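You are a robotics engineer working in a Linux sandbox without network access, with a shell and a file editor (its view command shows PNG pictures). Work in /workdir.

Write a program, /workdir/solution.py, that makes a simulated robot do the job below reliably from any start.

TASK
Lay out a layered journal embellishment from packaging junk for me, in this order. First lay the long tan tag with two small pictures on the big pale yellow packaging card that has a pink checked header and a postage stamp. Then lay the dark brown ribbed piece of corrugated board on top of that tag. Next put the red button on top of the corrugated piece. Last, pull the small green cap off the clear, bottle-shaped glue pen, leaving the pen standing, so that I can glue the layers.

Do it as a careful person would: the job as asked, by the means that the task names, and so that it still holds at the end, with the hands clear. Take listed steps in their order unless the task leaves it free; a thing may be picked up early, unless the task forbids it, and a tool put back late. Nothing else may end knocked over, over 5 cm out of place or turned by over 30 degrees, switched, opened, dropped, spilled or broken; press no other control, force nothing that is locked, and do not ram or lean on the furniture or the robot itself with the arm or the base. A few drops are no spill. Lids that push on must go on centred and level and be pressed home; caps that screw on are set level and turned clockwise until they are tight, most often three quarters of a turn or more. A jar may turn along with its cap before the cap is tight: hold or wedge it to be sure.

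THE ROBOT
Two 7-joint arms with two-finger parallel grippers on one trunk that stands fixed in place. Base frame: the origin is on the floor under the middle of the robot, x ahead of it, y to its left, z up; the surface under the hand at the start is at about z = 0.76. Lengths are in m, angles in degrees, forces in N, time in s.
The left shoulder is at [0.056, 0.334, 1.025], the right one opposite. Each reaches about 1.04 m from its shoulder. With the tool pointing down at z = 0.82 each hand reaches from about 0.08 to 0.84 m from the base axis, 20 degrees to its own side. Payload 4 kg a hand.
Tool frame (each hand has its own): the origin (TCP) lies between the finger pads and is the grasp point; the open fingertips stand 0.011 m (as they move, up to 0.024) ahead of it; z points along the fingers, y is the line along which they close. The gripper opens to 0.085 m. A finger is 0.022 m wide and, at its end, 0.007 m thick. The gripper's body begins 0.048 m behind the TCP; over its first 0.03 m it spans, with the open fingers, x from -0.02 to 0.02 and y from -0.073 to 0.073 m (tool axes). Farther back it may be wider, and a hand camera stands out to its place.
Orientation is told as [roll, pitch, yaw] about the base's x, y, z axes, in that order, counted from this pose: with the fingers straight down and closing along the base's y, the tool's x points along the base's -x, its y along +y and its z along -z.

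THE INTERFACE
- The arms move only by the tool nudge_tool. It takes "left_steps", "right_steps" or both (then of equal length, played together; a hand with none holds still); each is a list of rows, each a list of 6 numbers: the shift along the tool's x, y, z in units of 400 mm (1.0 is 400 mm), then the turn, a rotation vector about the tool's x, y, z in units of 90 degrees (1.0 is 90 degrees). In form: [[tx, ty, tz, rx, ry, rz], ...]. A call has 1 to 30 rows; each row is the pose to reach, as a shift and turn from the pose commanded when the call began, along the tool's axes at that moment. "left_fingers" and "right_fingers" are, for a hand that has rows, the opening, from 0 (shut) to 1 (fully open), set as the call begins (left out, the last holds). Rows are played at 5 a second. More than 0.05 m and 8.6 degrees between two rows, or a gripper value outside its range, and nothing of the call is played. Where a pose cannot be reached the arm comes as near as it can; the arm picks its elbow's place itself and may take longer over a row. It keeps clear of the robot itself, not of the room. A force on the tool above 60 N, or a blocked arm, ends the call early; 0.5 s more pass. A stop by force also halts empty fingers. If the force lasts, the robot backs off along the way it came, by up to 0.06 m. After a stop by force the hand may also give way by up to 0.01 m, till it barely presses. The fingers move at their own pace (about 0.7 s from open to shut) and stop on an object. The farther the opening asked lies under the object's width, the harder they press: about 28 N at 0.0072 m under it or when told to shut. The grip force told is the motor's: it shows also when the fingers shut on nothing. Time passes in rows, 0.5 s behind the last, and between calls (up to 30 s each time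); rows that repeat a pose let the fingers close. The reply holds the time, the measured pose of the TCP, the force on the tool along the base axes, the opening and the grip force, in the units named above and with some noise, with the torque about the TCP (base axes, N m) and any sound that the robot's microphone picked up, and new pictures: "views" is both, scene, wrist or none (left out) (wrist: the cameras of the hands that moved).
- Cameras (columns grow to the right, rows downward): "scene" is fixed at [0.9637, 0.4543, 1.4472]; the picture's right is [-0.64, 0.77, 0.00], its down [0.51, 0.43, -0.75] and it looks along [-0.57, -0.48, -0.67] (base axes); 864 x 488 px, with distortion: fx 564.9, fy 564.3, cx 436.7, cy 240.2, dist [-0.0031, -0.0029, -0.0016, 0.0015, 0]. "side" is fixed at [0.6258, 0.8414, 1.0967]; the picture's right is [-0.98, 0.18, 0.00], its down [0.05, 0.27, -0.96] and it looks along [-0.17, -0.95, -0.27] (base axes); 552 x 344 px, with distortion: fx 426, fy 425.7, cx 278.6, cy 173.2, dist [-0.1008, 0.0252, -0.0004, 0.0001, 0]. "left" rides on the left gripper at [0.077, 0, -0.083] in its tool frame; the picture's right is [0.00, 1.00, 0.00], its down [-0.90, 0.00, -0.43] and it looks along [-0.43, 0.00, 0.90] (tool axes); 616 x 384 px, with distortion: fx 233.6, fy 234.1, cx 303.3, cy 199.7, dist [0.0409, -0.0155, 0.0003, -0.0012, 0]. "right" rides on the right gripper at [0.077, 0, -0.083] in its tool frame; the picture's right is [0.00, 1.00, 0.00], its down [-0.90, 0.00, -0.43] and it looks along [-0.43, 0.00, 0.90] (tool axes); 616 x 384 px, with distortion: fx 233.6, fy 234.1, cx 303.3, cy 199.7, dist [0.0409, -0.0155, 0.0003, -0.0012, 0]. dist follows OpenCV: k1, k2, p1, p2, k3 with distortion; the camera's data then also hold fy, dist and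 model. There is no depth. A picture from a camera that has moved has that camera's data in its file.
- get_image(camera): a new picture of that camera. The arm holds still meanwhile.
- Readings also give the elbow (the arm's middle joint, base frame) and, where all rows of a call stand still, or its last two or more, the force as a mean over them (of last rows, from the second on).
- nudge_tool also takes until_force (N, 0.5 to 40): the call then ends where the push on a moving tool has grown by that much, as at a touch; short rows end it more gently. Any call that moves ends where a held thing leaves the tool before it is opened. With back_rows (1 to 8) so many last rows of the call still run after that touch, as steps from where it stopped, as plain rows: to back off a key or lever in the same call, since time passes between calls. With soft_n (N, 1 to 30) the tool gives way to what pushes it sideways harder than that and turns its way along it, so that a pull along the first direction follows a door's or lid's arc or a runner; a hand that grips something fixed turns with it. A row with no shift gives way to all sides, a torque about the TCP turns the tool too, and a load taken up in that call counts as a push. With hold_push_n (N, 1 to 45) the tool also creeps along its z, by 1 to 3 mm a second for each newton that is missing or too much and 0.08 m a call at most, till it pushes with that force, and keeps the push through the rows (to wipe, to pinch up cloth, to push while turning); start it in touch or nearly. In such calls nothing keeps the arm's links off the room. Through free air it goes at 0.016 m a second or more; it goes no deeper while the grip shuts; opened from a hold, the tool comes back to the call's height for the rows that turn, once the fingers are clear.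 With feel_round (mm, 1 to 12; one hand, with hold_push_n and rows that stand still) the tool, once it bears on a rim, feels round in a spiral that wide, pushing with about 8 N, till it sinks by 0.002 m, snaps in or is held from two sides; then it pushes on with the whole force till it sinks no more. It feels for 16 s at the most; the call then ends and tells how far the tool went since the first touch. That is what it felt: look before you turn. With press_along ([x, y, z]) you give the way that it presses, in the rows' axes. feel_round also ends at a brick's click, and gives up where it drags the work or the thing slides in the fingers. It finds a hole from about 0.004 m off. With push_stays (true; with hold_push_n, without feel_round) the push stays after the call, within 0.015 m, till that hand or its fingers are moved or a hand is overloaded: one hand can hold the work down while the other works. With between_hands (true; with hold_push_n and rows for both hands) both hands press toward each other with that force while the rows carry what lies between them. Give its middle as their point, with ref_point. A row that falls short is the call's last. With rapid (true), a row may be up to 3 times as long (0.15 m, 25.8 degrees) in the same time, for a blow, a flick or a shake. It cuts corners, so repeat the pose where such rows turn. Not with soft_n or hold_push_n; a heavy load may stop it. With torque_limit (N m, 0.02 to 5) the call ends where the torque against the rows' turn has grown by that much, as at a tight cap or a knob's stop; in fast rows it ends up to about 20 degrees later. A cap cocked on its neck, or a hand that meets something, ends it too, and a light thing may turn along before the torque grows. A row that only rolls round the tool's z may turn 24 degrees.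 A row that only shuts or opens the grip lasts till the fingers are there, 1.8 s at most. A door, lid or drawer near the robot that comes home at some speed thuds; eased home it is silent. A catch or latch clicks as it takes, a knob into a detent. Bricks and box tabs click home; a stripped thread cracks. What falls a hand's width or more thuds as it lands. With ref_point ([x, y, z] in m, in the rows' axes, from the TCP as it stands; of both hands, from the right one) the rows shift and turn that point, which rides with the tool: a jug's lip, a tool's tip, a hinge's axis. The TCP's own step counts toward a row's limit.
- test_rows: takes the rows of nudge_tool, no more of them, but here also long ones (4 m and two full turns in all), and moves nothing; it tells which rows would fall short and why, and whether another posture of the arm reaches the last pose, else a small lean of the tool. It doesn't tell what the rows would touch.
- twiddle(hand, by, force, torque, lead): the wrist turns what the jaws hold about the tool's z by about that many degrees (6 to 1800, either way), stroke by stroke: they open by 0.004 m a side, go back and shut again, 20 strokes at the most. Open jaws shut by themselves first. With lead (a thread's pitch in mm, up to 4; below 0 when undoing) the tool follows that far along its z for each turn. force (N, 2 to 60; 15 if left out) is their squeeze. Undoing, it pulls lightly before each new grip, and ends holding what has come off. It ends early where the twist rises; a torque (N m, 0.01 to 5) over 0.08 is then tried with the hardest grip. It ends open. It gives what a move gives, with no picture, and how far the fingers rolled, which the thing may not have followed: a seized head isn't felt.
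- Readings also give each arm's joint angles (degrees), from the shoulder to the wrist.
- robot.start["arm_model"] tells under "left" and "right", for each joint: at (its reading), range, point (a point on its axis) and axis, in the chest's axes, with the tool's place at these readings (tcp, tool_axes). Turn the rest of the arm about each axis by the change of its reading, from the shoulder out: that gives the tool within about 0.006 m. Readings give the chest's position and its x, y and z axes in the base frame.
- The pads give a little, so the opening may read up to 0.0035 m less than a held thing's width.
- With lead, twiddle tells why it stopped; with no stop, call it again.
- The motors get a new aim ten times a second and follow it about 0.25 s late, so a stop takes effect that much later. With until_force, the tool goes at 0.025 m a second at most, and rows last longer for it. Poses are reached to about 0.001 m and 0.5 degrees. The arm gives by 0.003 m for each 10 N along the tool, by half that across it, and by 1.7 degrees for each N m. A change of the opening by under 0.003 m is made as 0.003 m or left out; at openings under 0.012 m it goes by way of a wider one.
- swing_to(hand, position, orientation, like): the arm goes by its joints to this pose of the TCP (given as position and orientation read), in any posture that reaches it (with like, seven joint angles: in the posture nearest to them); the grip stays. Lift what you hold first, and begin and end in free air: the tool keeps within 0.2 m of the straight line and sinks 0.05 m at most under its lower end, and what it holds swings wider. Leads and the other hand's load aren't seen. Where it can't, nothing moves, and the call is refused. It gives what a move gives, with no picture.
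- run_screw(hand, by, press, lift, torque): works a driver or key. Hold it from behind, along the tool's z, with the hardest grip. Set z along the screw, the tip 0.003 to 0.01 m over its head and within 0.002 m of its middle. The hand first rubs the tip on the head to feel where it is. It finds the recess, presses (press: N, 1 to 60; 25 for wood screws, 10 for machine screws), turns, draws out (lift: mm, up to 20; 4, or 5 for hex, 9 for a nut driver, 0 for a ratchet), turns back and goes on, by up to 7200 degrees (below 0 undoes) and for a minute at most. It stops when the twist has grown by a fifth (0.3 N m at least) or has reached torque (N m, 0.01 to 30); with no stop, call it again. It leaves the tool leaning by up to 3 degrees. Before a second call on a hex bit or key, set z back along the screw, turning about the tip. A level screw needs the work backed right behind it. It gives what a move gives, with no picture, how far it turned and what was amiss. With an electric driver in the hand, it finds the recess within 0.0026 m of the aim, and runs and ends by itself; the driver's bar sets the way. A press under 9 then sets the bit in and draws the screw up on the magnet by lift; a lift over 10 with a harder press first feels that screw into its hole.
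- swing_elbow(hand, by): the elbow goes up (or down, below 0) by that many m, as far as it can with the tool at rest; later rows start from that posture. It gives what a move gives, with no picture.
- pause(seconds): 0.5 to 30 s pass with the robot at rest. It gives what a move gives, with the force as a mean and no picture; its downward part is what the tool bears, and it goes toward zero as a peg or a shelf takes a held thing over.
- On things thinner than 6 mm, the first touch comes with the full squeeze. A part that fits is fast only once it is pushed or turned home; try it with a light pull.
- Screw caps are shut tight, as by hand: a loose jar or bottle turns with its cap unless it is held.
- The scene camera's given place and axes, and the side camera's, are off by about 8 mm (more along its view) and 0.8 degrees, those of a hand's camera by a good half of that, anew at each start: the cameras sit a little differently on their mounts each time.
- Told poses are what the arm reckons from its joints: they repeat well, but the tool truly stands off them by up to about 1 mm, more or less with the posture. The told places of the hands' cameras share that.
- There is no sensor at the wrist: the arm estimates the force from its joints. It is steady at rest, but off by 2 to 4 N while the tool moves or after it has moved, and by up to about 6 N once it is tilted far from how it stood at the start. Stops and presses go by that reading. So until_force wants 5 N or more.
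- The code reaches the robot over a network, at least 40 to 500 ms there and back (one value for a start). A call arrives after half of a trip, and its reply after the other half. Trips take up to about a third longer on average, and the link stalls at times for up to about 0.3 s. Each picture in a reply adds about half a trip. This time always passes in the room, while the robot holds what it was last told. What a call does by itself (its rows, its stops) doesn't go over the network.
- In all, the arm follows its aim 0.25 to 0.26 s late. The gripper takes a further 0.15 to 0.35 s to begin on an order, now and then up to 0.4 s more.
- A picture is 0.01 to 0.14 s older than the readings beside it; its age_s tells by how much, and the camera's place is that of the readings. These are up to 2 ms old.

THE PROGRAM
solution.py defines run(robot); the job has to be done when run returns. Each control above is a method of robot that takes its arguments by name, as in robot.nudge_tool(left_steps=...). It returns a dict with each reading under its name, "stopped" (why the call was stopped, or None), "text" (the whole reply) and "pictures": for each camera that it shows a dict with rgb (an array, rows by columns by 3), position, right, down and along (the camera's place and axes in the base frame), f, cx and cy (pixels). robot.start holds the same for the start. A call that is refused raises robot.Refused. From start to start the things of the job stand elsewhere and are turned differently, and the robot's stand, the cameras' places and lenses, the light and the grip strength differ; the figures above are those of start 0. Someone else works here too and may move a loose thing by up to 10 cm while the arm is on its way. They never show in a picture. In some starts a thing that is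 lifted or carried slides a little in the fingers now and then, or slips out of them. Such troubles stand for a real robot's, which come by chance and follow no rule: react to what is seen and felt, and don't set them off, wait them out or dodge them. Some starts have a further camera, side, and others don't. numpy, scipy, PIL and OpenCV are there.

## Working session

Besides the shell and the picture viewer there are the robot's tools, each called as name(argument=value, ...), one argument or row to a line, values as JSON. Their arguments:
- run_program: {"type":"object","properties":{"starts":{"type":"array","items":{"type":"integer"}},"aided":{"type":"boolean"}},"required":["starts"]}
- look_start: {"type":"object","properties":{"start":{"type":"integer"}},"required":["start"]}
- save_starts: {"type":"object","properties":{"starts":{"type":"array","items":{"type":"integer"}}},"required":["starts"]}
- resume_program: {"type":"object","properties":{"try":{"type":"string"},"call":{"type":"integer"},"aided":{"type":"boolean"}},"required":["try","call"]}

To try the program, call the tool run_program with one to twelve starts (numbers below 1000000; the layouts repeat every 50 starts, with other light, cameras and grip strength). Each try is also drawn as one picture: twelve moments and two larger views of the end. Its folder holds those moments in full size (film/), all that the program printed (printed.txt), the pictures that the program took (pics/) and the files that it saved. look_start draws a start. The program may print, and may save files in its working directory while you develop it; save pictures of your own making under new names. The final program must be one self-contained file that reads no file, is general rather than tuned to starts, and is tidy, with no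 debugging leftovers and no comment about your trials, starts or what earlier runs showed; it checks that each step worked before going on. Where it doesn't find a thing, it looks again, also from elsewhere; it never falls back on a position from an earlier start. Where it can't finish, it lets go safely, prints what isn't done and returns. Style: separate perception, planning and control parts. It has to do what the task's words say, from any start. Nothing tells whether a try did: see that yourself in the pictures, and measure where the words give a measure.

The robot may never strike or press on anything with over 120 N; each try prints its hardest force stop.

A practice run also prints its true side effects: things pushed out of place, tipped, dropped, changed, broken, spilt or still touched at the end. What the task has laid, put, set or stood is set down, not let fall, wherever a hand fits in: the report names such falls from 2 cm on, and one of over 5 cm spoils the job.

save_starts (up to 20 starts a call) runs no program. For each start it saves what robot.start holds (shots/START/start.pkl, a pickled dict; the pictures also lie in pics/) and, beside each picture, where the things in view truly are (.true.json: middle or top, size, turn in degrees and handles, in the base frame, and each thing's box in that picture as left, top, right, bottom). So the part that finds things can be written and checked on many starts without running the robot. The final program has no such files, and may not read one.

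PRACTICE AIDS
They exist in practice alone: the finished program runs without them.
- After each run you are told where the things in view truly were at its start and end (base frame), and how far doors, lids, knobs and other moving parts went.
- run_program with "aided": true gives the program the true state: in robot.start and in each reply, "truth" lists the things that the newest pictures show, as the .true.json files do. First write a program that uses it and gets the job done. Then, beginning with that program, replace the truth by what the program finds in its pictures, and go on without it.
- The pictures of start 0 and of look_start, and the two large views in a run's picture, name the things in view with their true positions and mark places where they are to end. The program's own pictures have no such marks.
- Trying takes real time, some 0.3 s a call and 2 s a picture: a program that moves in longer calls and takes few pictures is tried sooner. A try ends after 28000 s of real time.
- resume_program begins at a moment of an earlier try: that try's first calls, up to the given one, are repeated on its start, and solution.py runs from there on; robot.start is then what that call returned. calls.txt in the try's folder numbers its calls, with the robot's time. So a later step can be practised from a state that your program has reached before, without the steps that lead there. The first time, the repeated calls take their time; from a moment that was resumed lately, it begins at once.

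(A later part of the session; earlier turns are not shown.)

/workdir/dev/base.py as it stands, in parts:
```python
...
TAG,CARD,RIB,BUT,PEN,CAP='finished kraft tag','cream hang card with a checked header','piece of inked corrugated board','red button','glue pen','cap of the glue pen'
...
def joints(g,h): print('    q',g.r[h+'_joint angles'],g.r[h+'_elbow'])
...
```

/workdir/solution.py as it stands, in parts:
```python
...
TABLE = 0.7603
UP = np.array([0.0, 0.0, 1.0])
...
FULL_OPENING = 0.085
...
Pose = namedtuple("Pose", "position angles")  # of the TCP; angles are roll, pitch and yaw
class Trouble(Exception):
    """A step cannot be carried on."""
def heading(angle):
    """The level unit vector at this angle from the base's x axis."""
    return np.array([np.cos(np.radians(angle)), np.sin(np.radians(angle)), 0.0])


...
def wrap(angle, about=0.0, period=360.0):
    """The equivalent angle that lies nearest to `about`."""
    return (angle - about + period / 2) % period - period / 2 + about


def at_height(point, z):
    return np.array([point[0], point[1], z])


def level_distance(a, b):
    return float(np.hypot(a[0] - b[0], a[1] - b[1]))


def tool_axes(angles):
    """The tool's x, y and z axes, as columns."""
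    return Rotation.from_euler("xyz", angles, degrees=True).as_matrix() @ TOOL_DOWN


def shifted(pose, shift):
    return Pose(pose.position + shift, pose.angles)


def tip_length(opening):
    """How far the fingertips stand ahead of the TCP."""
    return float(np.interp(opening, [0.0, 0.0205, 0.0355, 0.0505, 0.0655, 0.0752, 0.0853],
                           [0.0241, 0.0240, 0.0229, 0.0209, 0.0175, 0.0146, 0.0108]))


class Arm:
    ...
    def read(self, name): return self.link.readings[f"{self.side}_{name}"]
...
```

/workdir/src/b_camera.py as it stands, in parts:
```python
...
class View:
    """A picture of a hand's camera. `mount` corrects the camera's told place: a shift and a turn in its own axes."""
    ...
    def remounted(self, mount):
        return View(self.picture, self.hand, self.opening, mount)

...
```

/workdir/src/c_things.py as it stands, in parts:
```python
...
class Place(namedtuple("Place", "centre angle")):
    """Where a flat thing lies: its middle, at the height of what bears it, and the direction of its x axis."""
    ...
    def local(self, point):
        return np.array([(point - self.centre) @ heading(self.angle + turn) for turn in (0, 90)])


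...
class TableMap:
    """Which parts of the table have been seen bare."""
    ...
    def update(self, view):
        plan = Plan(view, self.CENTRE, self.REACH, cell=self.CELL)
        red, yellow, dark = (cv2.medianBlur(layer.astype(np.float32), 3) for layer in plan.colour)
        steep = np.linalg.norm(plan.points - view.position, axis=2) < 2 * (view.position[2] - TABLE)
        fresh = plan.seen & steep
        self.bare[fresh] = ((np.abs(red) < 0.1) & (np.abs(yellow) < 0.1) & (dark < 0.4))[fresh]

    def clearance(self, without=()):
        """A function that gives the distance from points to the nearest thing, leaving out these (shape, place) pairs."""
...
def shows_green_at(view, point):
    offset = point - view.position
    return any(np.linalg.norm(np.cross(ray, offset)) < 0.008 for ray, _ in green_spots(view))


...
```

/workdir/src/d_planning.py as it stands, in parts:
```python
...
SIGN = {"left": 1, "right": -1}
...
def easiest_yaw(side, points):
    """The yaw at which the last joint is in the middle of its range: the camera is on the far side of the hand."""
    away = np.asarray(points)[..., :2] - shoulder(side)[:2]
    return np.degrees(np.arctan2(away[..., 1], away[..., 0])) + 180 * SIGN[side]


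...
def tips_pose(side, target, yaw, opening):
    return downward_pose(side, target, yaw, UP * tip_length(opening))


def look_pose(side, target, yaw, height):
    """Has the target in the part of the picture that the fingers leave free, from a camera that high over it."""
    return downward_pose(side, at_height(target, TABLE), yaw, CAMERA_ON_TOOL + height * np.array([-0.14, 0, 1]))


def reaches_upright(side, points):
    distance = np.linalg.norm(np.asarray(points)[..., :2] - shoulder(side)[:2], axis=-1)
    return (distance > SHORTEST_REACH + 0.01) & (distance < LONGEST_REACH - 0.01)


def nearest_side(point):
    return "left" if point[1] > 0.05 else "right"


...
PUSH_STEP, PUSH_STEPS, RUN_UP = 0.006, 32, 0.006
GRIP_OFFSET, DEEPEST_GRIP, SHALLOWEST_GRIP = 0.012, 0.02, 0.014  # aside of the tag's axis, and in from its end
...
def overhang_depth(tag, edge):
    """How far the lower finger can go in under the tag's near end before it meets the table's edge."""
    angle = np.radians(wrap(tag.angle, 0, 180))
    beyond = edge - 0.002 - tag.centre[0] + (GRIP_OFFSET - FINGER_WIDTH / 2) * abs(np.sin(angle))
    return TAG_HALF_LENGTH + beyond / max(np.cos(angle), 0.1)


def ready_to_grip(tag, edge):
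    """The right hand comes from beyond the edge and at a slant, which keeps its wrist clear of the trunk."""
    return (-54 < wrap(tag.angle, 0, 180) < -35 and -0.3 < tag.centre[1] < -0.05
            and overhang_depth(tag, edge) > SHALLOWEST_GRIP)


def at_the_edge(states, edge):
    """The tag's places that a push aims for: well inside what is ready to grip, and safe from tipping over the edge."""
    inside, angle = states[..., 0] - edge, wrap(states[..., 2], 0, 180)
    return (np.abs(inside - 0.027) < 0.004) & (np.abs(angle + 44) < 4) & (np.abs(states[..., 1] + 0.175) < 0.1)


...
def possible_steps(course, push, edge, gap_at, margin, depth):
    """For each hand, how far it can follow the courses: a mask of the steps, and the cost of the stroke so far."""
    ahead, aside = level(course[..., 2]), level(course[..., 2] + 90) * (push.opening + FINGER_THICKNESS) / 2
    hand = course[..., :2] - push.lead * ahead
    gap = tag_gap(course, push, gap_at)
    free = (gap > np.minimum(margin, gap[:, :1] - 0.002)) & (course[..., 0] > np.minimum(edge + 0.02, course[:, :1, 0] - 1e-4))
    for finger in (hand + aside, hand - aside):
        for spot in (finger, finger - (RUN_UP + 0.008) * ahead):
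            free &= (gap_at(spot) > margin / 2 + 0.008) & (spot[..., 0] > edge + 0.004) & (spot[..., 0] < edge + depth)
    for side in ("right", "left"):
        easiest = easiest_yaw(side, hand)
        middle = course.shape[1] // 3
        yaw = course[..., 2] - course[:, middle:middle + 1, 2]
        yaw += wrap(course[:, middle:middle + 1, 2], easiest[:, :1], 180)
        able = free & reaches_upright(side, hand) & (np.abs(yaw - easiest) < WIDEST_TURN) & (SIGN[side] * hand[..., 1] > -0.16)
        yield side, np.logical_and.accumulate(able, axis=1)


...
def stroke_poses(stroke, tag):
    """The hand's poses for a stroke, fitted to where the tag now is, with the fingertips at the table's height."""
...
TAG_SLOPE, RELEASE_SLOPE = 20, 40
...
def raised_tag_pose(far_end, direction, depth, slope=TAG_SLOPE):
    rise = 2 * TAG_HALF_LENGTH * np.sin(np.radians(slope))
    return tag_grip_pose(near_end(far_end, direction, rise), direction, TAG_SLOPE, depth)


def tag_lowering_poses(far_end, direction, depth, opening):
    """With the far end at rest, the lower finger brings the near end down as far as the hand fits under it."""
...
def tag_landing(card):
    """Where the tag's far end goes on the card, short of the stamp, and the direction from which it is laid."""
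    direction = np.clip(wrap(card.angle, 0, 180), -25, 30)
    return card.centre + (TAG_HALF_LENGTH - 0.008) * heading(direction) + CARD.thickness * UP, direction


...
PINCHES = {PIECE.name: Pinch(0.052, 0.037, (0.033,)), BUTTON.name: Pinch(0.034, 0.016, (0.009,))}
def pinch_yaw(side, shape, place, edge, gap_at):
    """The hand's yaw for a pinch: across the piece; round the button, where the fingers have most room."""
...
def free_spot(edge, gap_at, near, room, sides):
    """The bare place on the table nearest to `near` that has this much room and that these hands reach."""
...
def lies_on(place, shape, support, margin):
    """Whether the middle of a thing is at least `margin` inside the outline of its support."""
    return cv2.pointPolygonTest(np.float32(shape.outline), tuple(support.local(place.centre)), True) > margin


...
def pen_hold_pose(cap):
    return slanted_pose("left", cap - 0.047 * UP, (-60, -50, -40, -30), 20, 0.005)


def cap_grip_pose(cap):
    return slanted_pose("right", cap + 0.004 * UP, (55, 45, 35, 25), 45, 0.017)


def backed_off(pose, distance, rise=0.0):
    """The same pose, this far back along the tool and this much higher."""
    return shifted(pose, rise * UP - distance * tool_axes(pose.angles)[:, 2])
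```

```bash
cd /workdir; python3 - <<'EOF'
s=open('src/d_planning.py').read()
old=s[s.index('    for finger in (hand + aside, hand - aside):'):s.index('    for side in ("right", "left"):')]
new='''    for back in (0, RUN_UP + 0.008):
        fingers = np.array([hand + aside, hand - aside]) - back * ahead
        inner = fingers[..., 0].max(axis=0) - edge
        free &= (gap_at(fingers).min(axis=0) > margin / 2 + 0.008) & (inner > 0.02) & (inner < depth)
'''
s=s.replace(old,new)
open('src/d_planning.py','w').write(s)
EOF
cat > src/e_control.py <<'EOF'
# ======================================================================================================================
# Control
# ======================================================================================================================

PARKING = {side: Pose(np.array([0.4, 0.44 * sign, 1.0]), np.array([0, 0, 120.0 * sign])) for side, sign in SIGN.items()}
PARKING_JOINTS = {side: [15 * sign, 20, 0, 95, 0, 65, 70] for side, sign in SIGN.items()}
TAG_GRIP_JOINTS = [82, 55, -12, 122, 52, 76, 77]


class Link:
    """The robot and its newest readings."""

    def __init__(self, robot):
        self.robot, self.readings = robot, robot.start

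    def call(self, control, **arguments):
        """Runs a control that moves; gives the reason why it stopped early, if it did."""
        try:
            self.readings = getattr(self.robot, control)(**arguments)
        except self.robot.Refused as refusal:
            raise Trouble(f"{control} was refused: {refusal}") from None
        return self.readings["stopped"]


def between(start, goal, step):
    """Poses from one to the other, near enough to each other to be played as rows."""
    shift, turn = goal.position - start.position, goal.angles - start.angles
    count = int(max(1, np.ceil(np.linalg.norm(shift) / step), np.ceil(np.abs(turn).sum() / 8)))
    return [Pose(start.position + shift * k / count, start.angles + turn * k / count) for k in range(1, count + 1)]


class Arm:
    """One arm with its gripper and camera."""

    def __init__(self, link, side):
        self.link, self.side = link, side
        self.mount = np.zeros(6)
        self.yaw_guide = 0.0  # near the true yaw, to tell in which turn the told one is meant

    def reading(self, name):
        return self.link.readings[f"{self.side}_{name}"]

    @property
    def pose(self):
        roll, pitch, yaw = self.reading("orientation")
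        return Pose(np.array(self.reading("position"), float), np.array([roll, pitch, wrap(yaw, self.yaw_guide)]))

    @property
    def opening(self):
        return float(self.reading("grip_width"))

    def holds(self, thinnest, thickest=FULL_OPENING):
        return thinnest < self.opening < thickest and self.reading("gripper_force") > 4

    def is_at(self, goal, within=0.004):
        turn = Rotation.from_matrix(tool_axes(self.pose.angles).T @ tool_axes(goal.angles))
        return np.linalg.norm(self.pose.position - goal.position) < within and turn.magnitude() < np.radians(2.5)

    def look(self):
        picture = self.link.robot.get_image(camera=self.side)["pictures"][self.side]
        return View(picture, self.pose, self.opening, self.mount)

    def play(self, poses, opening=None, **options):
        """Goes through the poses; gives the reason why it stopped early, if it did."""
        if opening is not None:
            options[f"{self.side}_fingers"] = min(opening / FULL_OPENING, 1.0)
        for first in range(0, len(poses), 20):
            start, part = self.pose, poses[first:first + 20]
            axes = tool_axes(start.angles)
            rows = [np.r_[axes.T @ (pose.position - start.position) / 0.4,
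                          Rotation.from_matrix(axes.T @ tool_axes(pose.angles)).as_rotvec(degrees=True) / 90].tolist()
                    for pose in part]
            self.yaw_guide = (start.angles[2] + part[-1].angles[2]) / 2
            stopped = self.link.call("nudge_tool", **{f"{self.side}_steps": rows}, **options)
            if stopped:
                return stopped
        return None

    def move(self, *goals, step=0.04, opening=None):
        """Goes through the goals in straight lines and makes sure that it has come to the last."""
        poses = [self.pose]
        for goal in goals:
            poses += between(poses[-1], goal, step)
        stopped = self.play(poses[1:], opening)
        if not stopped and not self.is_at(goals[-1]):
            stopped = self.play(between(self.pose, goals[-1], step))
        if stopped or not self.is_at(goals[-1]):
            raise Trouble(f"the {self.side} hand fell short: {stopped or 'out of reach'}")

    def travel(self, goal, opening=None):
        """Goes up, across and down."""
        start = self.pose
        top = max(start.position[2], goal.position[2])
        self.move(Pose(at_height(start.position, top), start.angles), Pose(at_height(goal.position, top), goal.angles),
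                  goal, opening=opening)

    def rise(self, distance, step=0.02):
        self.move(shifted(self.pose, distance * UP), step=step)

    def set_fingers(self, opening):
        self.play([self.pose] * 2, opening)

    def swing(self, goal, joints):
        """Goes through free air to the goal, in the posture nearest to these joint angles."""
        self.yaw_guide = goal.angles[2]
        orientation = [float(wrap(angle)) for angle in goal.angles]
        stopped = self.link.call("swing_to", hand=self.side, position=goal.position.tolist(), orientation=orientation, like=joints)
        if stopped or not self.is_at(goal, 0.01):
            raise Trouble(f"the {self.side} hand fell short: {stopped or 'out of reach'}")

    def park(self):
        """Takes the hand out of the way and the arm back to a posture with room in all its joints."""
        if self.is_at(PARKING[self.side], 0.01):
            return
        start = self.pose
        if start.position[2] < 0.97:
            inward = min(0.0, 0.5 - start.position[0]) * heading(0)
            top = shifted(start, max(0.0, 0.93 - start.position[2]) * UP)
            clear = Pose(at_height(start.position + inward, 0.97), start.angles)
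            self.play(between(start, top, 0.04) + between(top, clear, 0.04))
        self.swing(PARKING[self.side], PARKING_JOINTS[self.side])

    def touch_down(self, goal, slack=0.002):
        """Comes down gently till the hand bears on something at about the goal's height."""
        self.move(shifted(goal, 0.008 * UP), step=0.012)
        last = np.inf
        for _ in range(5):
            stopped = self.play(between(self.pose, shifted(goal, -(slack + 0.003) * UP), 0.002), until_force=5)
            if stopped and "force" not in stopped:
                raise Trouble(f"the {self.side} hand was stopped: {stopped}")
            above = self.pose.position[2] - goal.position[2]
            if above < slack or last - above < 0.0007:  # a stop higher up may be a false one: it counts once it repeats
                return above
            last = above
        return last


EOF
cat > src/f_job.py <<'EOF'
# ======================================================================================================================
# The job
# ======================================================================================================================

# Places over the table for the left hand's camera (x, y, yaw, height); the right hand's are their mirror images.
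NEAR_LOOKOUTS = [(0.52, 0.25, 90, 0.32), (0.53, 0.06, 130, 0.24), (0.42, 0.16, 180, 0.31), (0.5, 0.14, 240, 0.17)]
FAR_LOOKOUTS = [(0.72, 0.14, 170, 0.31), (0.72, 0.04, 100, 0.33), (0.66, 0.3, 120, 0.33), (0.45, 0.4, 190, 0.3)]
HOVER, CARRY = 0.03, 0.018  # the fingertips' height over the table before they come down, and while they carry


class Job:
    def __init__(self, robot):
        self.link = Link(robot)
        self.arms = {side: Arm(self.link, side) for side in SIGN}
        self.left, self.right = self.arms["left"], self.arms["right"]
        self.edge = self.map = self.cap = None
        self.places = {}

    # ---- Looking ----

    def free_arm(self, side):
        """This side's arm, once the other is out of its way."""
        self.arms["left" if side == "right" else "right"].park()
        return self.arms[side]

    def views_from(self, side, lookouts):
        arm, sign = self.free_arm(side), SIGN[side]
        for x, y, yaw, height in lookouts:
            arm.travel(look_pose(side, (x, sign * y), sign * yaw, height), FULL_OPENING)
            yield arm.look()

    def survey(self):
        """Finds how the hands' cameras sit, where the table ends and what lies on it."""
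        views = []
        for side in ("right", "left"):
            arm, own = self.arms[side], []
            arm.park()
            for lookouts in (NEAR_LOOKOUTS, FAR_LOOKOUTS):
                own += self.views_from(side, lookouts)
                arm.mount, agreeing = fit_mount(own, (0.5, 0.15 * SIGN[side]))
                if agreeing > 80:
                    break
            views += [view.remounted(arm.mount) for view in own]
        self.edge = find_table_edge(views)
        if self.edge is None:
            raise Trouble("the table's edge was not found")
        views += self.views_from("left", FAR_LOOKOUTS[:2])
        self.map = TableMap(self.edge)
        for view in sorted(views, key=lambda view: -view.position[2]):
            self.map.update(view)
        for shape in (TAG, CARD, PIECE, BUTTON):
            self.places[shape.name] = self.find_anywhere(views, shape)
        self.cap = find_cap(views)

    def find_anywhere(self, views, shape):
        places = (find_flat([view], shape, self.edge, at_height(view.position, TABLE), 0.27, 0.85) for view in views)
        return next((place for place in places if place), None)

    def glance(self, arm, shape, reach=0.04, least_seen=0.4):
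        """Looks from where the arm is, near the thing's last known place; gives the new place or None."""
        view = arm.look()
        place = find_flat([view], shape, self.edge, self.places[shape.name].centre, reach, least_seen)
        if place:
            self.places[shape.name] = place
        return place

    def locate(self, shape, side=None):
        """Looks for the thing from above its last known place, and then all over the table."""
        for _ in range(2):
            known = self.places[shape.name]
            if known:
                arm = self.free_arm(side or nearest_side(known.centre))
                for height in (0.24, 0.33):
                    yaw = easiest_yaw(arm.side, known.centre) + (50 if height > 0.3 else 0)
                    arm.travel(look_pose(arm.side, known.centre, yaw, height), FULL_OPENING)
                    view = arm.look()
                    self.map.update(view)
                    place = find_flat([view], shape, self.edge, known.centre, 0.14, 0.75)
                    if place:
                        self.places[shape.name] = place
                        return place
            views = (view for lookouts in (NEAR_LOOKOUTS, FAR_LOOKOUTS) for side in SIGN for view in self.views_from(side, lookouts))
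            self.places[shape.name] = self.find_anywhere(views, shape)
            if not self.places[shape.name]:
                break
        raise Trouble(f"the {shape.name} was not found")

    def gap_at(self, *shapes):
        return self.map.clearance([(shape, self.places[shape.name]) for shape in shapes])

    def hover(self, arm, shape, pose_for, opening):
        """Brings the fingers over the thing and looks once more, since it may have been moved meanwhile."""
        for _ in range(3):
            before = self.places[shape.name]
            arm.travel(shifted(pose_for(before), HOVER * UP), opening)
            place = self.glance(arm, shape)
            if not place:
                break
            if level_distance(place.centre, before.centre) < 0.008:
                return place
        raise Trouble(f"the {shape.name} is no longer where it was")

    # ---- The tag ----

    def push_tag(self, stroke):
        arm = self.free_arm(stroke.side)
        planned = self.places[TAG.name]
        tag = self.hover(arm, TAG, lambda place: stroke_poses(stroke, place)[0], stroke.opening)
        if level_distance(tag.centre, planned.centre) > 0.008 or abs(wrap(tag.angle - planned.angle, 0, 180)) > 6:
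            return
        poses = stroke_poses(stroke, tag)
        above = arm.touch_down(poses[0])
        if above > 0.003:
            raise Trouble("something is under the fingers")
        stopped = arm.play([shifted(pose, (above - 0.001) * UP) for pose in poses[1:]])
        end = stroke.course[-1]
        arm.move(shifted(arm.pose, 0.003 * UP - 0.002 * heading(end[2])), shifted(arm.pose, HOVER * UP), step=0.015)
        self.places[TAG.name] = Place(at_height(end, TABLE), tag.angle + end[2] - stroke.course[0, 2])
        if stopped:
            raise Trouble(f"the push was stopped: {stopped}")

    def bring_tag_to_edge(self):
        for _ in range(12):
            tag = self.locate(TAG)
            if ready_to_grip(tag, self.edge):
                return
            stroke = plan_push(tag, self.edge, self.gap_at(TAG), lambda states: at_the_edge(states, self.edge))
            if stroke:
                self.push_tag(stroke)
            else:
                self.clear_the_way(tag)
        raise Trouble("the tag did not get to the table's edge")

    def clear_the_way(self, tag):
        """Takes the nearer of the other two layers away from the tag."""
        shapes = [shape for shape in (BUTTON, PIECE) if self.places[shape.name]]
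        distances = [level_distance(self.places[shape.name].centre, tag.centre) for shape in shapes]
        if min(distances, default=1) > 0.2:
            raise Trouble("no way was found to slide the tag")
        self.set_aside(shapes[int(np.argmin(distances))], np.array([self.edge + 0.12, max(0.1, tag.centre[1] + 0.25)]))

    def grip_tag(self):
        """Takes the overhanging end between the fingers and lifts the tag; gives how deep it is held."""
        arm, tag = self.free_arm("right"), self.places[TAG.name]

        def grip_pose(place):
            direction = wrap(place.angle, 0, 180)
            depth = min(DEEPEST_GRIP, overhang_depth(place, self.edge))
            far_end = at_height(place.centre, TABLE + TAG.thickness) + TAG_HALF_LENGTH * heading(direction)
            return raised_tag_pose(far_end, direction, depth, 0), far_end, direction, depth

        pose, far_end, direction, depth = grip_pose(tag)
        before = shifted(pose, -0.04 * heading(direction))
        arm.swing(shifted(before, 0.13 * UP), TAG_GRIP_JOINTS)
        arm.move(shifted(before, 0.05 * UP), opening=0.032)
        seen = self.glance(arm, TAG, 0.02, 0.3)
        self.places[TAG.name] = tag
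        if not seen or level_distance(seen.centre, tag.centre) > 0.01:
            raise Trouble("the tag is no longer where it was")
        arm.move(before, step=0.02)
        arm.move(pose, step=0.008)
        arm.set_fingers(0.016)
        arm.play([raised_tag_pose(far_end, direction, depth, slope) for slope in np.linspace(2, TAG_SLOPE, 10)])
        arm.set_fingers(0.0)
        if not arm.holds(0.0003, 0.005):
            raise Trouble("the fingers shut on nothing")
        arm.rise(0.016, 0.005)
        return depth

    def lay_tag(self):
        card = self.locate(CARD, "left")
        if self.places[TAG.name] and lies_on(self.locate(TAG), CARD, card, 0.03):
            return
        self.bring_tag_to_edge()
        depth = self.grip_tag()
        arm, watcher = self.right, self.left
        watcher.travel(look_pose("left", card.centre + (0.0, 0.07, 0), 180, 0.28), FULL_OPENING)
        for short in (0.17, 0.0):
            card = self.glance(watcher, CARD, 0.12) or card
            far_end, direction = tag_landing(card)
            self.places[TAG.name] = Place(far_end - TAG_HALF_LENGTH * heading(direction), direction)
            pose = raised_tag_pose(far_end, direction, depth)
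            arm.move(shifted(pose, 0.016 * UP - short * heading(direction)), step=0.02)
        arm.move(shifted(pose, 0.002 * UP), step=0.004)
        arm.set_fingers(0.02)
        arm.play(tag_lowering_poses(far_end, direction, depth, 0.02))
        arm.move(shifted(arm.pose, -0.035 * heading(direction)), step=0.003)
        arm.move(shifted(arm.pose, 0.08 * UP - 0.05 * heading(direction)))
        tag = self.locate(TAG, "left")
        if not lies_on(tag, CARD, self.glance(watcher, CARD) or card, 0.03):
            raise Trouble("the tag did not end on the card")

    # ---- The piece and the button ----

    def pick(self, arm, shape):
        """Pinches the thing from above and lifts it a little."""
        pinch, gap_at = PINCHES[shape.name], self.gap_at(shape)

        def pose_for(place):
            yaw = pinch_yaw(arm.side, shape, place, self.edge, gap_at)
            return tips_pose(arm.side, place.centre, yaw, pinch.opening)

        pose = pose_for(self.hover(arm, shape, pose_for, pinch.opening))
        above = arm.touch_down(pose)
        if above > 0.004:
            raise Trouble("something is under the fingers")
        arm.move(shifted(pose, (above + tip_length(pinch.width) - tip_length(pinch.opening) - 0.0007) * UP))
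        for squeeze in pinch.squeezes:
            arm.set_fingers(squeeze)
        if not arm.holds(pinch.width - 0.004, pinch.width + 0.008):
            raise Trouble(f"the fingers did not get hold of the {shape.name}")
        arm.rise(CARRY, 0.006)

    def carry(self, arm, shape, goal):
        """Takes the held thing, low over the table, to above the goal."""
        self.places[shape.name] = Place(at_height(goal.position, TABLE), 0.0)
        try:
            arm.move(Pose(at_height(goal.position, TABLE + CARRY + tip_length(arm.opening)), goal.angles), step=0.025)
        finally:
            self.places[shape.name] = Place(at_height(arm.pose.position, TABLE), 0.0)
        if not arm.holds(0.01):
            raise Trouble(f"the {shape.name} slipped out")

    def put(self, arm, shape, target, yaw):
        goal = tips_pose(arm.side, target, yaw, arm.opening)
        self.carry(arm, shape, goal)
        arm.touch_down(goal, slack=0.003)
        arm.rise(0.0007)
        arm.set_fingers(PINCHES[shape.name].width + 0.011)
        arm.rise(HOVER, 0.008)
        self.places[shape.name] = Place(target, 0.0)

    def set_aside(self, shape, near):
        place = self.locate(shape)
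        sides = [side for side in ("right", "left") if reaches_upright(side, place.centre)]
        arm = self.free_arm(nearest_side(place.centre) if len(sides) != 1 else sides[0])
        spot = free_spot(self.edge, self.gap_at(shape), near, 0.035 + np.abs(shape.outline).max(), SIGN)
        self.pick(arm, shape)
        self.put(arm, shape, spot, arm.pose.angles[2])
        self.locate(shape, arm.side)

    def stack(self, shape, support):
        """Lays the thing on the middle of the support, with the fingers closing across the support."""
        base = self.locate(support, "left")
        place = self.locate(shape)
        if lies_on(place, support, base, 0.006):
            return
        if not reaches_upright("left", place.centre) or place.centre[1] < -0.16:
            self.set_aside(shape, np.array([self.edge + 0.15, 0.0]))
        arm = self.free_arm("left")
        self.pick(arm, shape)
        for short in (0.16, 0.06):
            yaw = wrap(base.angle, easiest_yaw("left", base.centre), 180)
            self.carry(arm, shape, tips_pose("left", base.centre + short * heading(yaw), yaw, arm.opening))
        base = self.glance(arm, support, 0.1)
        if not base:
            raise Trouble(f"the {support.name} is no longer where it was")
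        self.put(arm, shape, base.centre + support.thickness * UP, wrap(base.angle, yaw, 180))
        place = self.locate(shape, "left")
        if not lies_on(place, support, self.glance(arm, support) or base, 0.006):
            raise Trouble(f"the {shape.name} did not end on the {support.name}")

    # ---- The pen ----

    def locate_cap(self):
        views = []
        if self.cap is not None:
            lookouts = [(*(self.cap[:2] + offset), yaw, 0.33) for offset, yaw in (((0, 0.1), 170), ((-0.04, 0.0), 100))]
            views += self.views_from("left", lookouts)
        for side in ("left", "right", None):
            self.cap = find_cap(views)
            if self.cap is not None:
                return self.cap
            if side:
                views += self.views_from(side, FAR_LOOKOUTS[:3] + NEAR_LOOKOUTS[:2])
        raise Trouble("the glue pen's cap was not found")

    def sight_cap(self):
        """Finds the cap anew from where the two hands are; gives the left hand's view."""
        view = self.left.look()
        cap = find_cap([view, self.right.look()])
        if cap is None or np.linalg.norm(cap - self.cap) > 0.015:
            raise Trouble("the glue pen is no longer where it was")
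        self.cap = cap
        return view

    def uncap(self):
        holder, puller = self.left, self.right
        cap = self.locate_cap()
        spot = free_spot(self.edge, self.gap_at(), cap, 0.04, ["right"])
        self.free_arm("left").travel(backed_off(pen_hold_pose(cap), 0.08, 0.09), 0.062)
        holder.move(backed_off(pen_hold_pose(cap), 0.06), step=0.02)
        puller.travel(backed_off(cap_grip_pose(cap), 0.09), 0.04)
        before = self.sight_cap()
        hold = pen_hold_pose(self.cap)
        holder.move(backed_off(hold, 0.04), hold, step=0.008)
        puller.move(backed_off(cap_grip_pose(self.cap), 0.04), step=0.02)
        self.sight_cap()
        holder.set_fingers(0.027)
        if not holder.holds(0.026, 0.04):
            raise Trouble("the fingers did not get hold of the pen")
        self.sight_cap()
        puller.move(cap_grip_pose(self.cap), step=0.006)
        puller.set_fingers(0.004)
        if not puller.holds(0.008, 0.017):
            raise Trouble("the fingers did not get hold of the cap")
        puller.rise(0.022, 0.002)
        puller.rise(0.014, 0.005)
        if shows_green_at(holder.look(), self.cap):
            raise Trouble("the cap stayed on the pen")
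        grip = puller.pose
        rest = shifted(cap_grip_pose(self.cap), spot + 0.008 * UP - self.cap)
        puller.move(shifted(grip, 0.1 * heading(grip.angles[2])), Pose(at_height(rest.position, 0.83), rest.angles), step=0.02)
        puller.touch_down(rest, slack=0.004)
        puller.set_fingers(0.03)
        puller.move(backed_off(puller.pose, 0.04, 0.03), step=0.01)
        holder.set_fingers(0.062)
        holder.move(backed_off(hold, 0.04), step=0.008)
        holder.move(before.hand, step=0.02)
        if likeness(before, holder.look(), self.cap - 0.085 * UP, self.cap - 0.015 * UP) < 0.5:
            print("The glue pen may not be standing.")

    # ---- The whole ----

    def recover(self):
        """Sets down what the hands hold, lets go and takes them away."""
        for arm in (self.right, self.left):
            if arm.holds(0.0003):
                low = Pose(at_height(arm.pose.position, TABLE + tip_length(arm.opening)), arm.pose.angles)
                arm.play(between(arm.pose, low, 0.003), until_force=5)
                arm.set_fingers(arm.opening + 0.015)
            arm.play(between(arm.pose, backed_off(arm.pose, 0.05), 0.01))
            arm.park()

    def attempt(self, step, *arguments, tries=5):
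        for left_over in reversed(range(tries)):
            try:
                return step(*arguments)
            except Trouble as trouble:
                print(f"Trouble: {trouble}.")
                self.recover()
                if not left_over:
                    raise


def run(robot):
    job = Job(robot)
    steps = [("looking over the table", job.survey),
             ("laying the tag on the card", job.lay_tag),
             ("laying the corrugated piece on the tag", job.stack, PIECE, TAG),
             ("putting the red button on the piece", job.stack, BUTTON, PIECE),
             ("pulling the cap off the glue pen", job.uncap)]
    try:
        while steps:
            job.attempt(*steps[0][1:])
            print(f"Done: {steps.pop(0)[0]}.")
        for arm in job.arms.values():
            arm.park()
    except Trouble as trouble:
        print(f"Stopped: {trouble}. Not done: {'; '.join(step[0] for step in steps) or 'parking the hands'}.")
EOF
cat > dev/debug.py <<'EOF'


# ---- development tail ----
import pickle as _pk, inspect as _ins
_NAMES={'tag':'finished kraft tag','card':'cream hang card with a checked header','corrugated piece':'piece of inked corrugated board','red button':'red button','cap':'cap of the glue pen','pen':'glue pen'}
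_T={}; _log=open('log.txt','w'); _views=[]; _n=[0]; _finds=[]
def _p(*a): print('%3d'%_n[0],*a,file=_log,flush=True)
def _true(shape):
    t=_T.get(_NAMES[shape.name])
    if t is None: return None
    c=np.array(t['centre']); a=t['yaw']
    if shape is TAG: return Place(Place(c,a).carry(np.array([-0.002,-0.0017])),a+0.5)
    if shape is PIECE: return Place(Place(c,a+78).carry(np.array([-0.0003,-0.0068])),a+78)
    if shape is CARD: return Place(Place(c,a+90).carry(np.array([-0.0095,0.001])),a+90)
    return Place(c,0)
def _note(r):
    _n[0]+=1
    for t in r.get('truth') or []:
        o=_T.get(t['name']); _T[t['name']]=t
        if o and 'yaw' in t and (np.linalg.norm(np.array(o['centre'])-t['centre'])>0.0025 or abs(o['tilt']-t['tilt'])>3): _p('      ~',t['name'][:14],t['centre'],t['yaw'],t['tilt'],t['foot_top_z'])
        elif o: _T[t['name']]=dict(o) if 0 else t
_call=Link.call
def _c(self,control,**k):
    who=[f.function for f in _ins.stack(0)[1:6] if f.function not in('play',)]
    try: return _call(self,control,**k)
    finally:
        r=self.readings; h=k.get('hand') or ('left' if 'left_steps' in k else 'right')
        _n[0]+=1; _p('t%.0f'%r['time_s'],'<'.join(who[:3]),h[0],r[h+'_position'],[round(x) for x in r[h+'_orientation']],'Fz',r[h+'_wrist_force'][2],'w',r[h+'_grip_width'],r[h+'_gripper_force'],'q',[round(x) for x in r[h+'_joint angles']],(r['stopped'] or '')[:90]); _n[0]-=1; _note(r)
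Link.call=_c
def _look(self):
    r=self.link.robot.get_image(camera=self.side); _note(r)
    v=View(r['pictures'][self.side],self.pose,self.opening,self.mount); v.n=_n[0]
    _views.append(dict(n=_n[0],side=self.side,pic={k:x for k,x in v.picture.items() if k!='rgb'},hand=tuple(v.hand),opening=v.opening,mount=self.mount.copy(),T=dict(_T))); _pk.dump(_views,open('views.pkl','wb'))
    return v
Arm.look=_look
_ff=find_flat
def find_flat(views,shape,edge,centre,reach,least):
    p=_ff(views,shape,edge,centre,reach,least); t=_true(shape)
    s='none' if p is None else '%s %.0f'%(np.round(p.centre,3).tolist(),p.angle)
    if p and t: s+=' err %s %.1f'%(np.round(t.local(at_height(p.centre,t.centre[2]))*1000,1).tolist(),0 if shape is BUTTON else wrap(p.angle-t.angle,0,180))
    if p or reach<0.2: _p('   find',shape.name,reach,s)
    return p
_fc=find_cap
def find_cap(views):
    p=_fc(views); t=_T.get(_NAMES['cap']); _p('   find cap',p if p is None else np.round(p,4).tolist(),'err',t and p is not None and np.round((p-t['centre'])*1000,1).tolist()); return p
_fm=fit_mount
def fit_mount(v,c):
    m,n=_fm(v,c); _p('   mount',np.round(m[:3]*1000,1),np.round(m[3:],2),n); return m,n
_fe=find_table_edge
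def find_table_edge(v):
    e=_fe(v); _p('   edge',e); return e
_pp=plan_push
def plan_push(*a):
    s=_pp(*a); _p('   plan',s and (s.side,s.opening,np.round(s.course[[0,-1]],3).tolist())); return s
_lk=likeness
def likeness(*a):
    x=_lk(*a); _p('   likeness',x); return x
_print=print
def print(*a,**k):
    if 'file' not in k: _print('%3d'%_n[0],'>>',*a,file=_log,flush=True)
    _print(*a,**k)
_run=run
def run(robot):
    _note(robot.start); _n[0]=0; _run(robot)
EOF
cat > dev/build.sh <<'EOF'
#!/bin/sh
cd /workdir; cat src/[a-z]_*.py > solution.py; [ "$1" = debug ] && cat dev/debug.py >> solution.py; python3 -m py_compile solution.py && wc -l solution.py
EOF
chmod +x dev/build.sh; dev/build.sh debug; python3 dev/t_plan.py | grep -E '^( 8|16|17|23) '
```

```text
1298 solution.py
 8 d=0.211 y=-0.16 a=  73 [r S h73 30mm +9°] [r S h-97 174mm +0°] [r L h172 60mm -45°] [r L h127 132mm +99°] ready 7.3s
16 d=0.129 y=-0.13 a=  84 [r S h-95 72mm +21°] [r L h-164 78mm +0°] [r L h-164 36mm +27°] ready 27.3s
17 d=0.036 y=-0.35 a= -76 [r S h104 144mm -43°] [r L h-28 36mm +27°] [r L h178 66mm +49°] ready 6.2s
23 d=0.220 y=-0.04 a=  78 [r L h-11 12mm +4°] [r L h172 132mm +50°] [r L h-136 108mm +0°] ready 3.7s
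```

run_program(
  starts=[4],
  aided=true,
)

```text
start 4: the program ran to its end; ended at 262 s after 99 calls; force stops 0; side effects: none; picture: runs/015_start4/film.png
truly, at the start (base frame, m): finished kraft tag middle [0.474, -0.16, 0.761], turned 14.0 degrees; cream hang card with a checked header middle [0.777, 0.145, 0.762], turned -85.0 degrees; piece of inked corrugated board middle [0.483, -0.04, 0.761], turned 47.0 degrees; red button middle [0.579, -0.198, 0.761], turned -8.0 degrees; glue pen middle [0.836, 0.032, 0.818], turned -116.0 degrees; strip of white gauze middle [0.695, -0.28, 0.761], its own corners [[0.673, -0.21, 0.761], [0.681, -0.355, 0.76], [0.717, -0.353, 0.76], [0.707, -0.207, 0.762]], 96% lying open; blue button middle [0.565, 0.27, 0.761], turned -90.0 degrees; short white slip of paper middle [0.65, -0.45, 0.76], its own corners [[0.641, -0.439, 0.76], [0.657, -0.461, 0.76], [0.662, -0.458, 0.76], [0.662, -0.458, 0.76]], 100% lying open; strip of peeled liner middle [0.8, -0.18, 0.76], turned -90.0 degrees; rose-gold stapler middle [0.779, -0.061, 0.774], turned 13.0 degrees; staple magazine middle [0.777, -0.05, 0.774], turned to -0.0 degrees (shut 0.0, open 4.0); stapler arm middle [0.78, -0.028, 0.774], turned to -0.0 degrees (shut 0.0, open 7.0); punch lever middle [0.855, -0.37, 0.81], turned to -0.0 degrees (shut 0.0, open 22.0); cap of the glue pen middle [0.835, 0.031, 0.871], turned -116.0 degrees; brown kraft card middle [0.81, -0.039, 0.76], turned -56.0 degrees
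truly, at the end (base frame, m): finished kraft tag middle [0.474, -0.16, 0.761], turned 14.0 degrees; cream hang card with a checked header middle [0.777, 0.145, 0.762], turned -85.0 degrees; piece of inked corrugated board middle [0.508, 0.011, 0.761], turned 53.0 degrees; red button middle [0.579, -0.198, 0.761], turned -8.0 degrees; glue pen middle [0.836, 0.032, 0.818], turned -116.0 degrees; blue button middle [0.565, 0.27, 0.761], turned -90.0 degrees; short white slip of paper middle [0.65, -0.45, 0.76], its own corners [[0.641, -0.439, 0.76], [0.657, -0.461, 0.76], [0.662, -0.458, 0.76], [0.662, -0.458, 0.76]], 100% lying open; barcode flap of the game carton middle [0.739, 0.352, 0.772], turned to -0.0 degrees (shut -5.0, open 150.0); long white offcut middle [0.774, 0.436, 0.76], turned -89.0 degrees; blank manila tag middle [0.76, 0.55, 0.76], turned -84.0 degrees
truly, parts that move: staple magazine turns from 0 (shut) to 4 (open) degrees: -0 at the start, -0 to -0 on the way, -0 at the end; stapler arm turns from 0 (shut) to 7 (open) degrees: -0 at the start, -0 to -0 on the way, -0 at the end; punch lever turns from 0 (shut) to 22 (open) degrees: -0 at the start, -0 to -0 on the way, -0 at the end; barcode flap of the game carton turns from -5 (shut) to 150 (open) degrees: -0 at the start, -0 to -0 on the way, -0 at the end; blue side tab of the game carton turns from -5 (shut) to 150 (open) degrees: -0 at the start, -0 to -0 on the way, -0 at the end
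Done: looking over the table.
Trouble: the tag is no longer where it was.
Trouble: the tag is no longer where it was.
Trouble: the tag is no longer where it was.
Trouble: the tag is no longer where it was.
Trouble: the tag is no longer where it was.
Stopped: the tag is no longer where it was. Not done: laying the tag on the card; laying the corrugated piece on the tag; putting the red button on the piece; pulling the cap off the glue pen.
```

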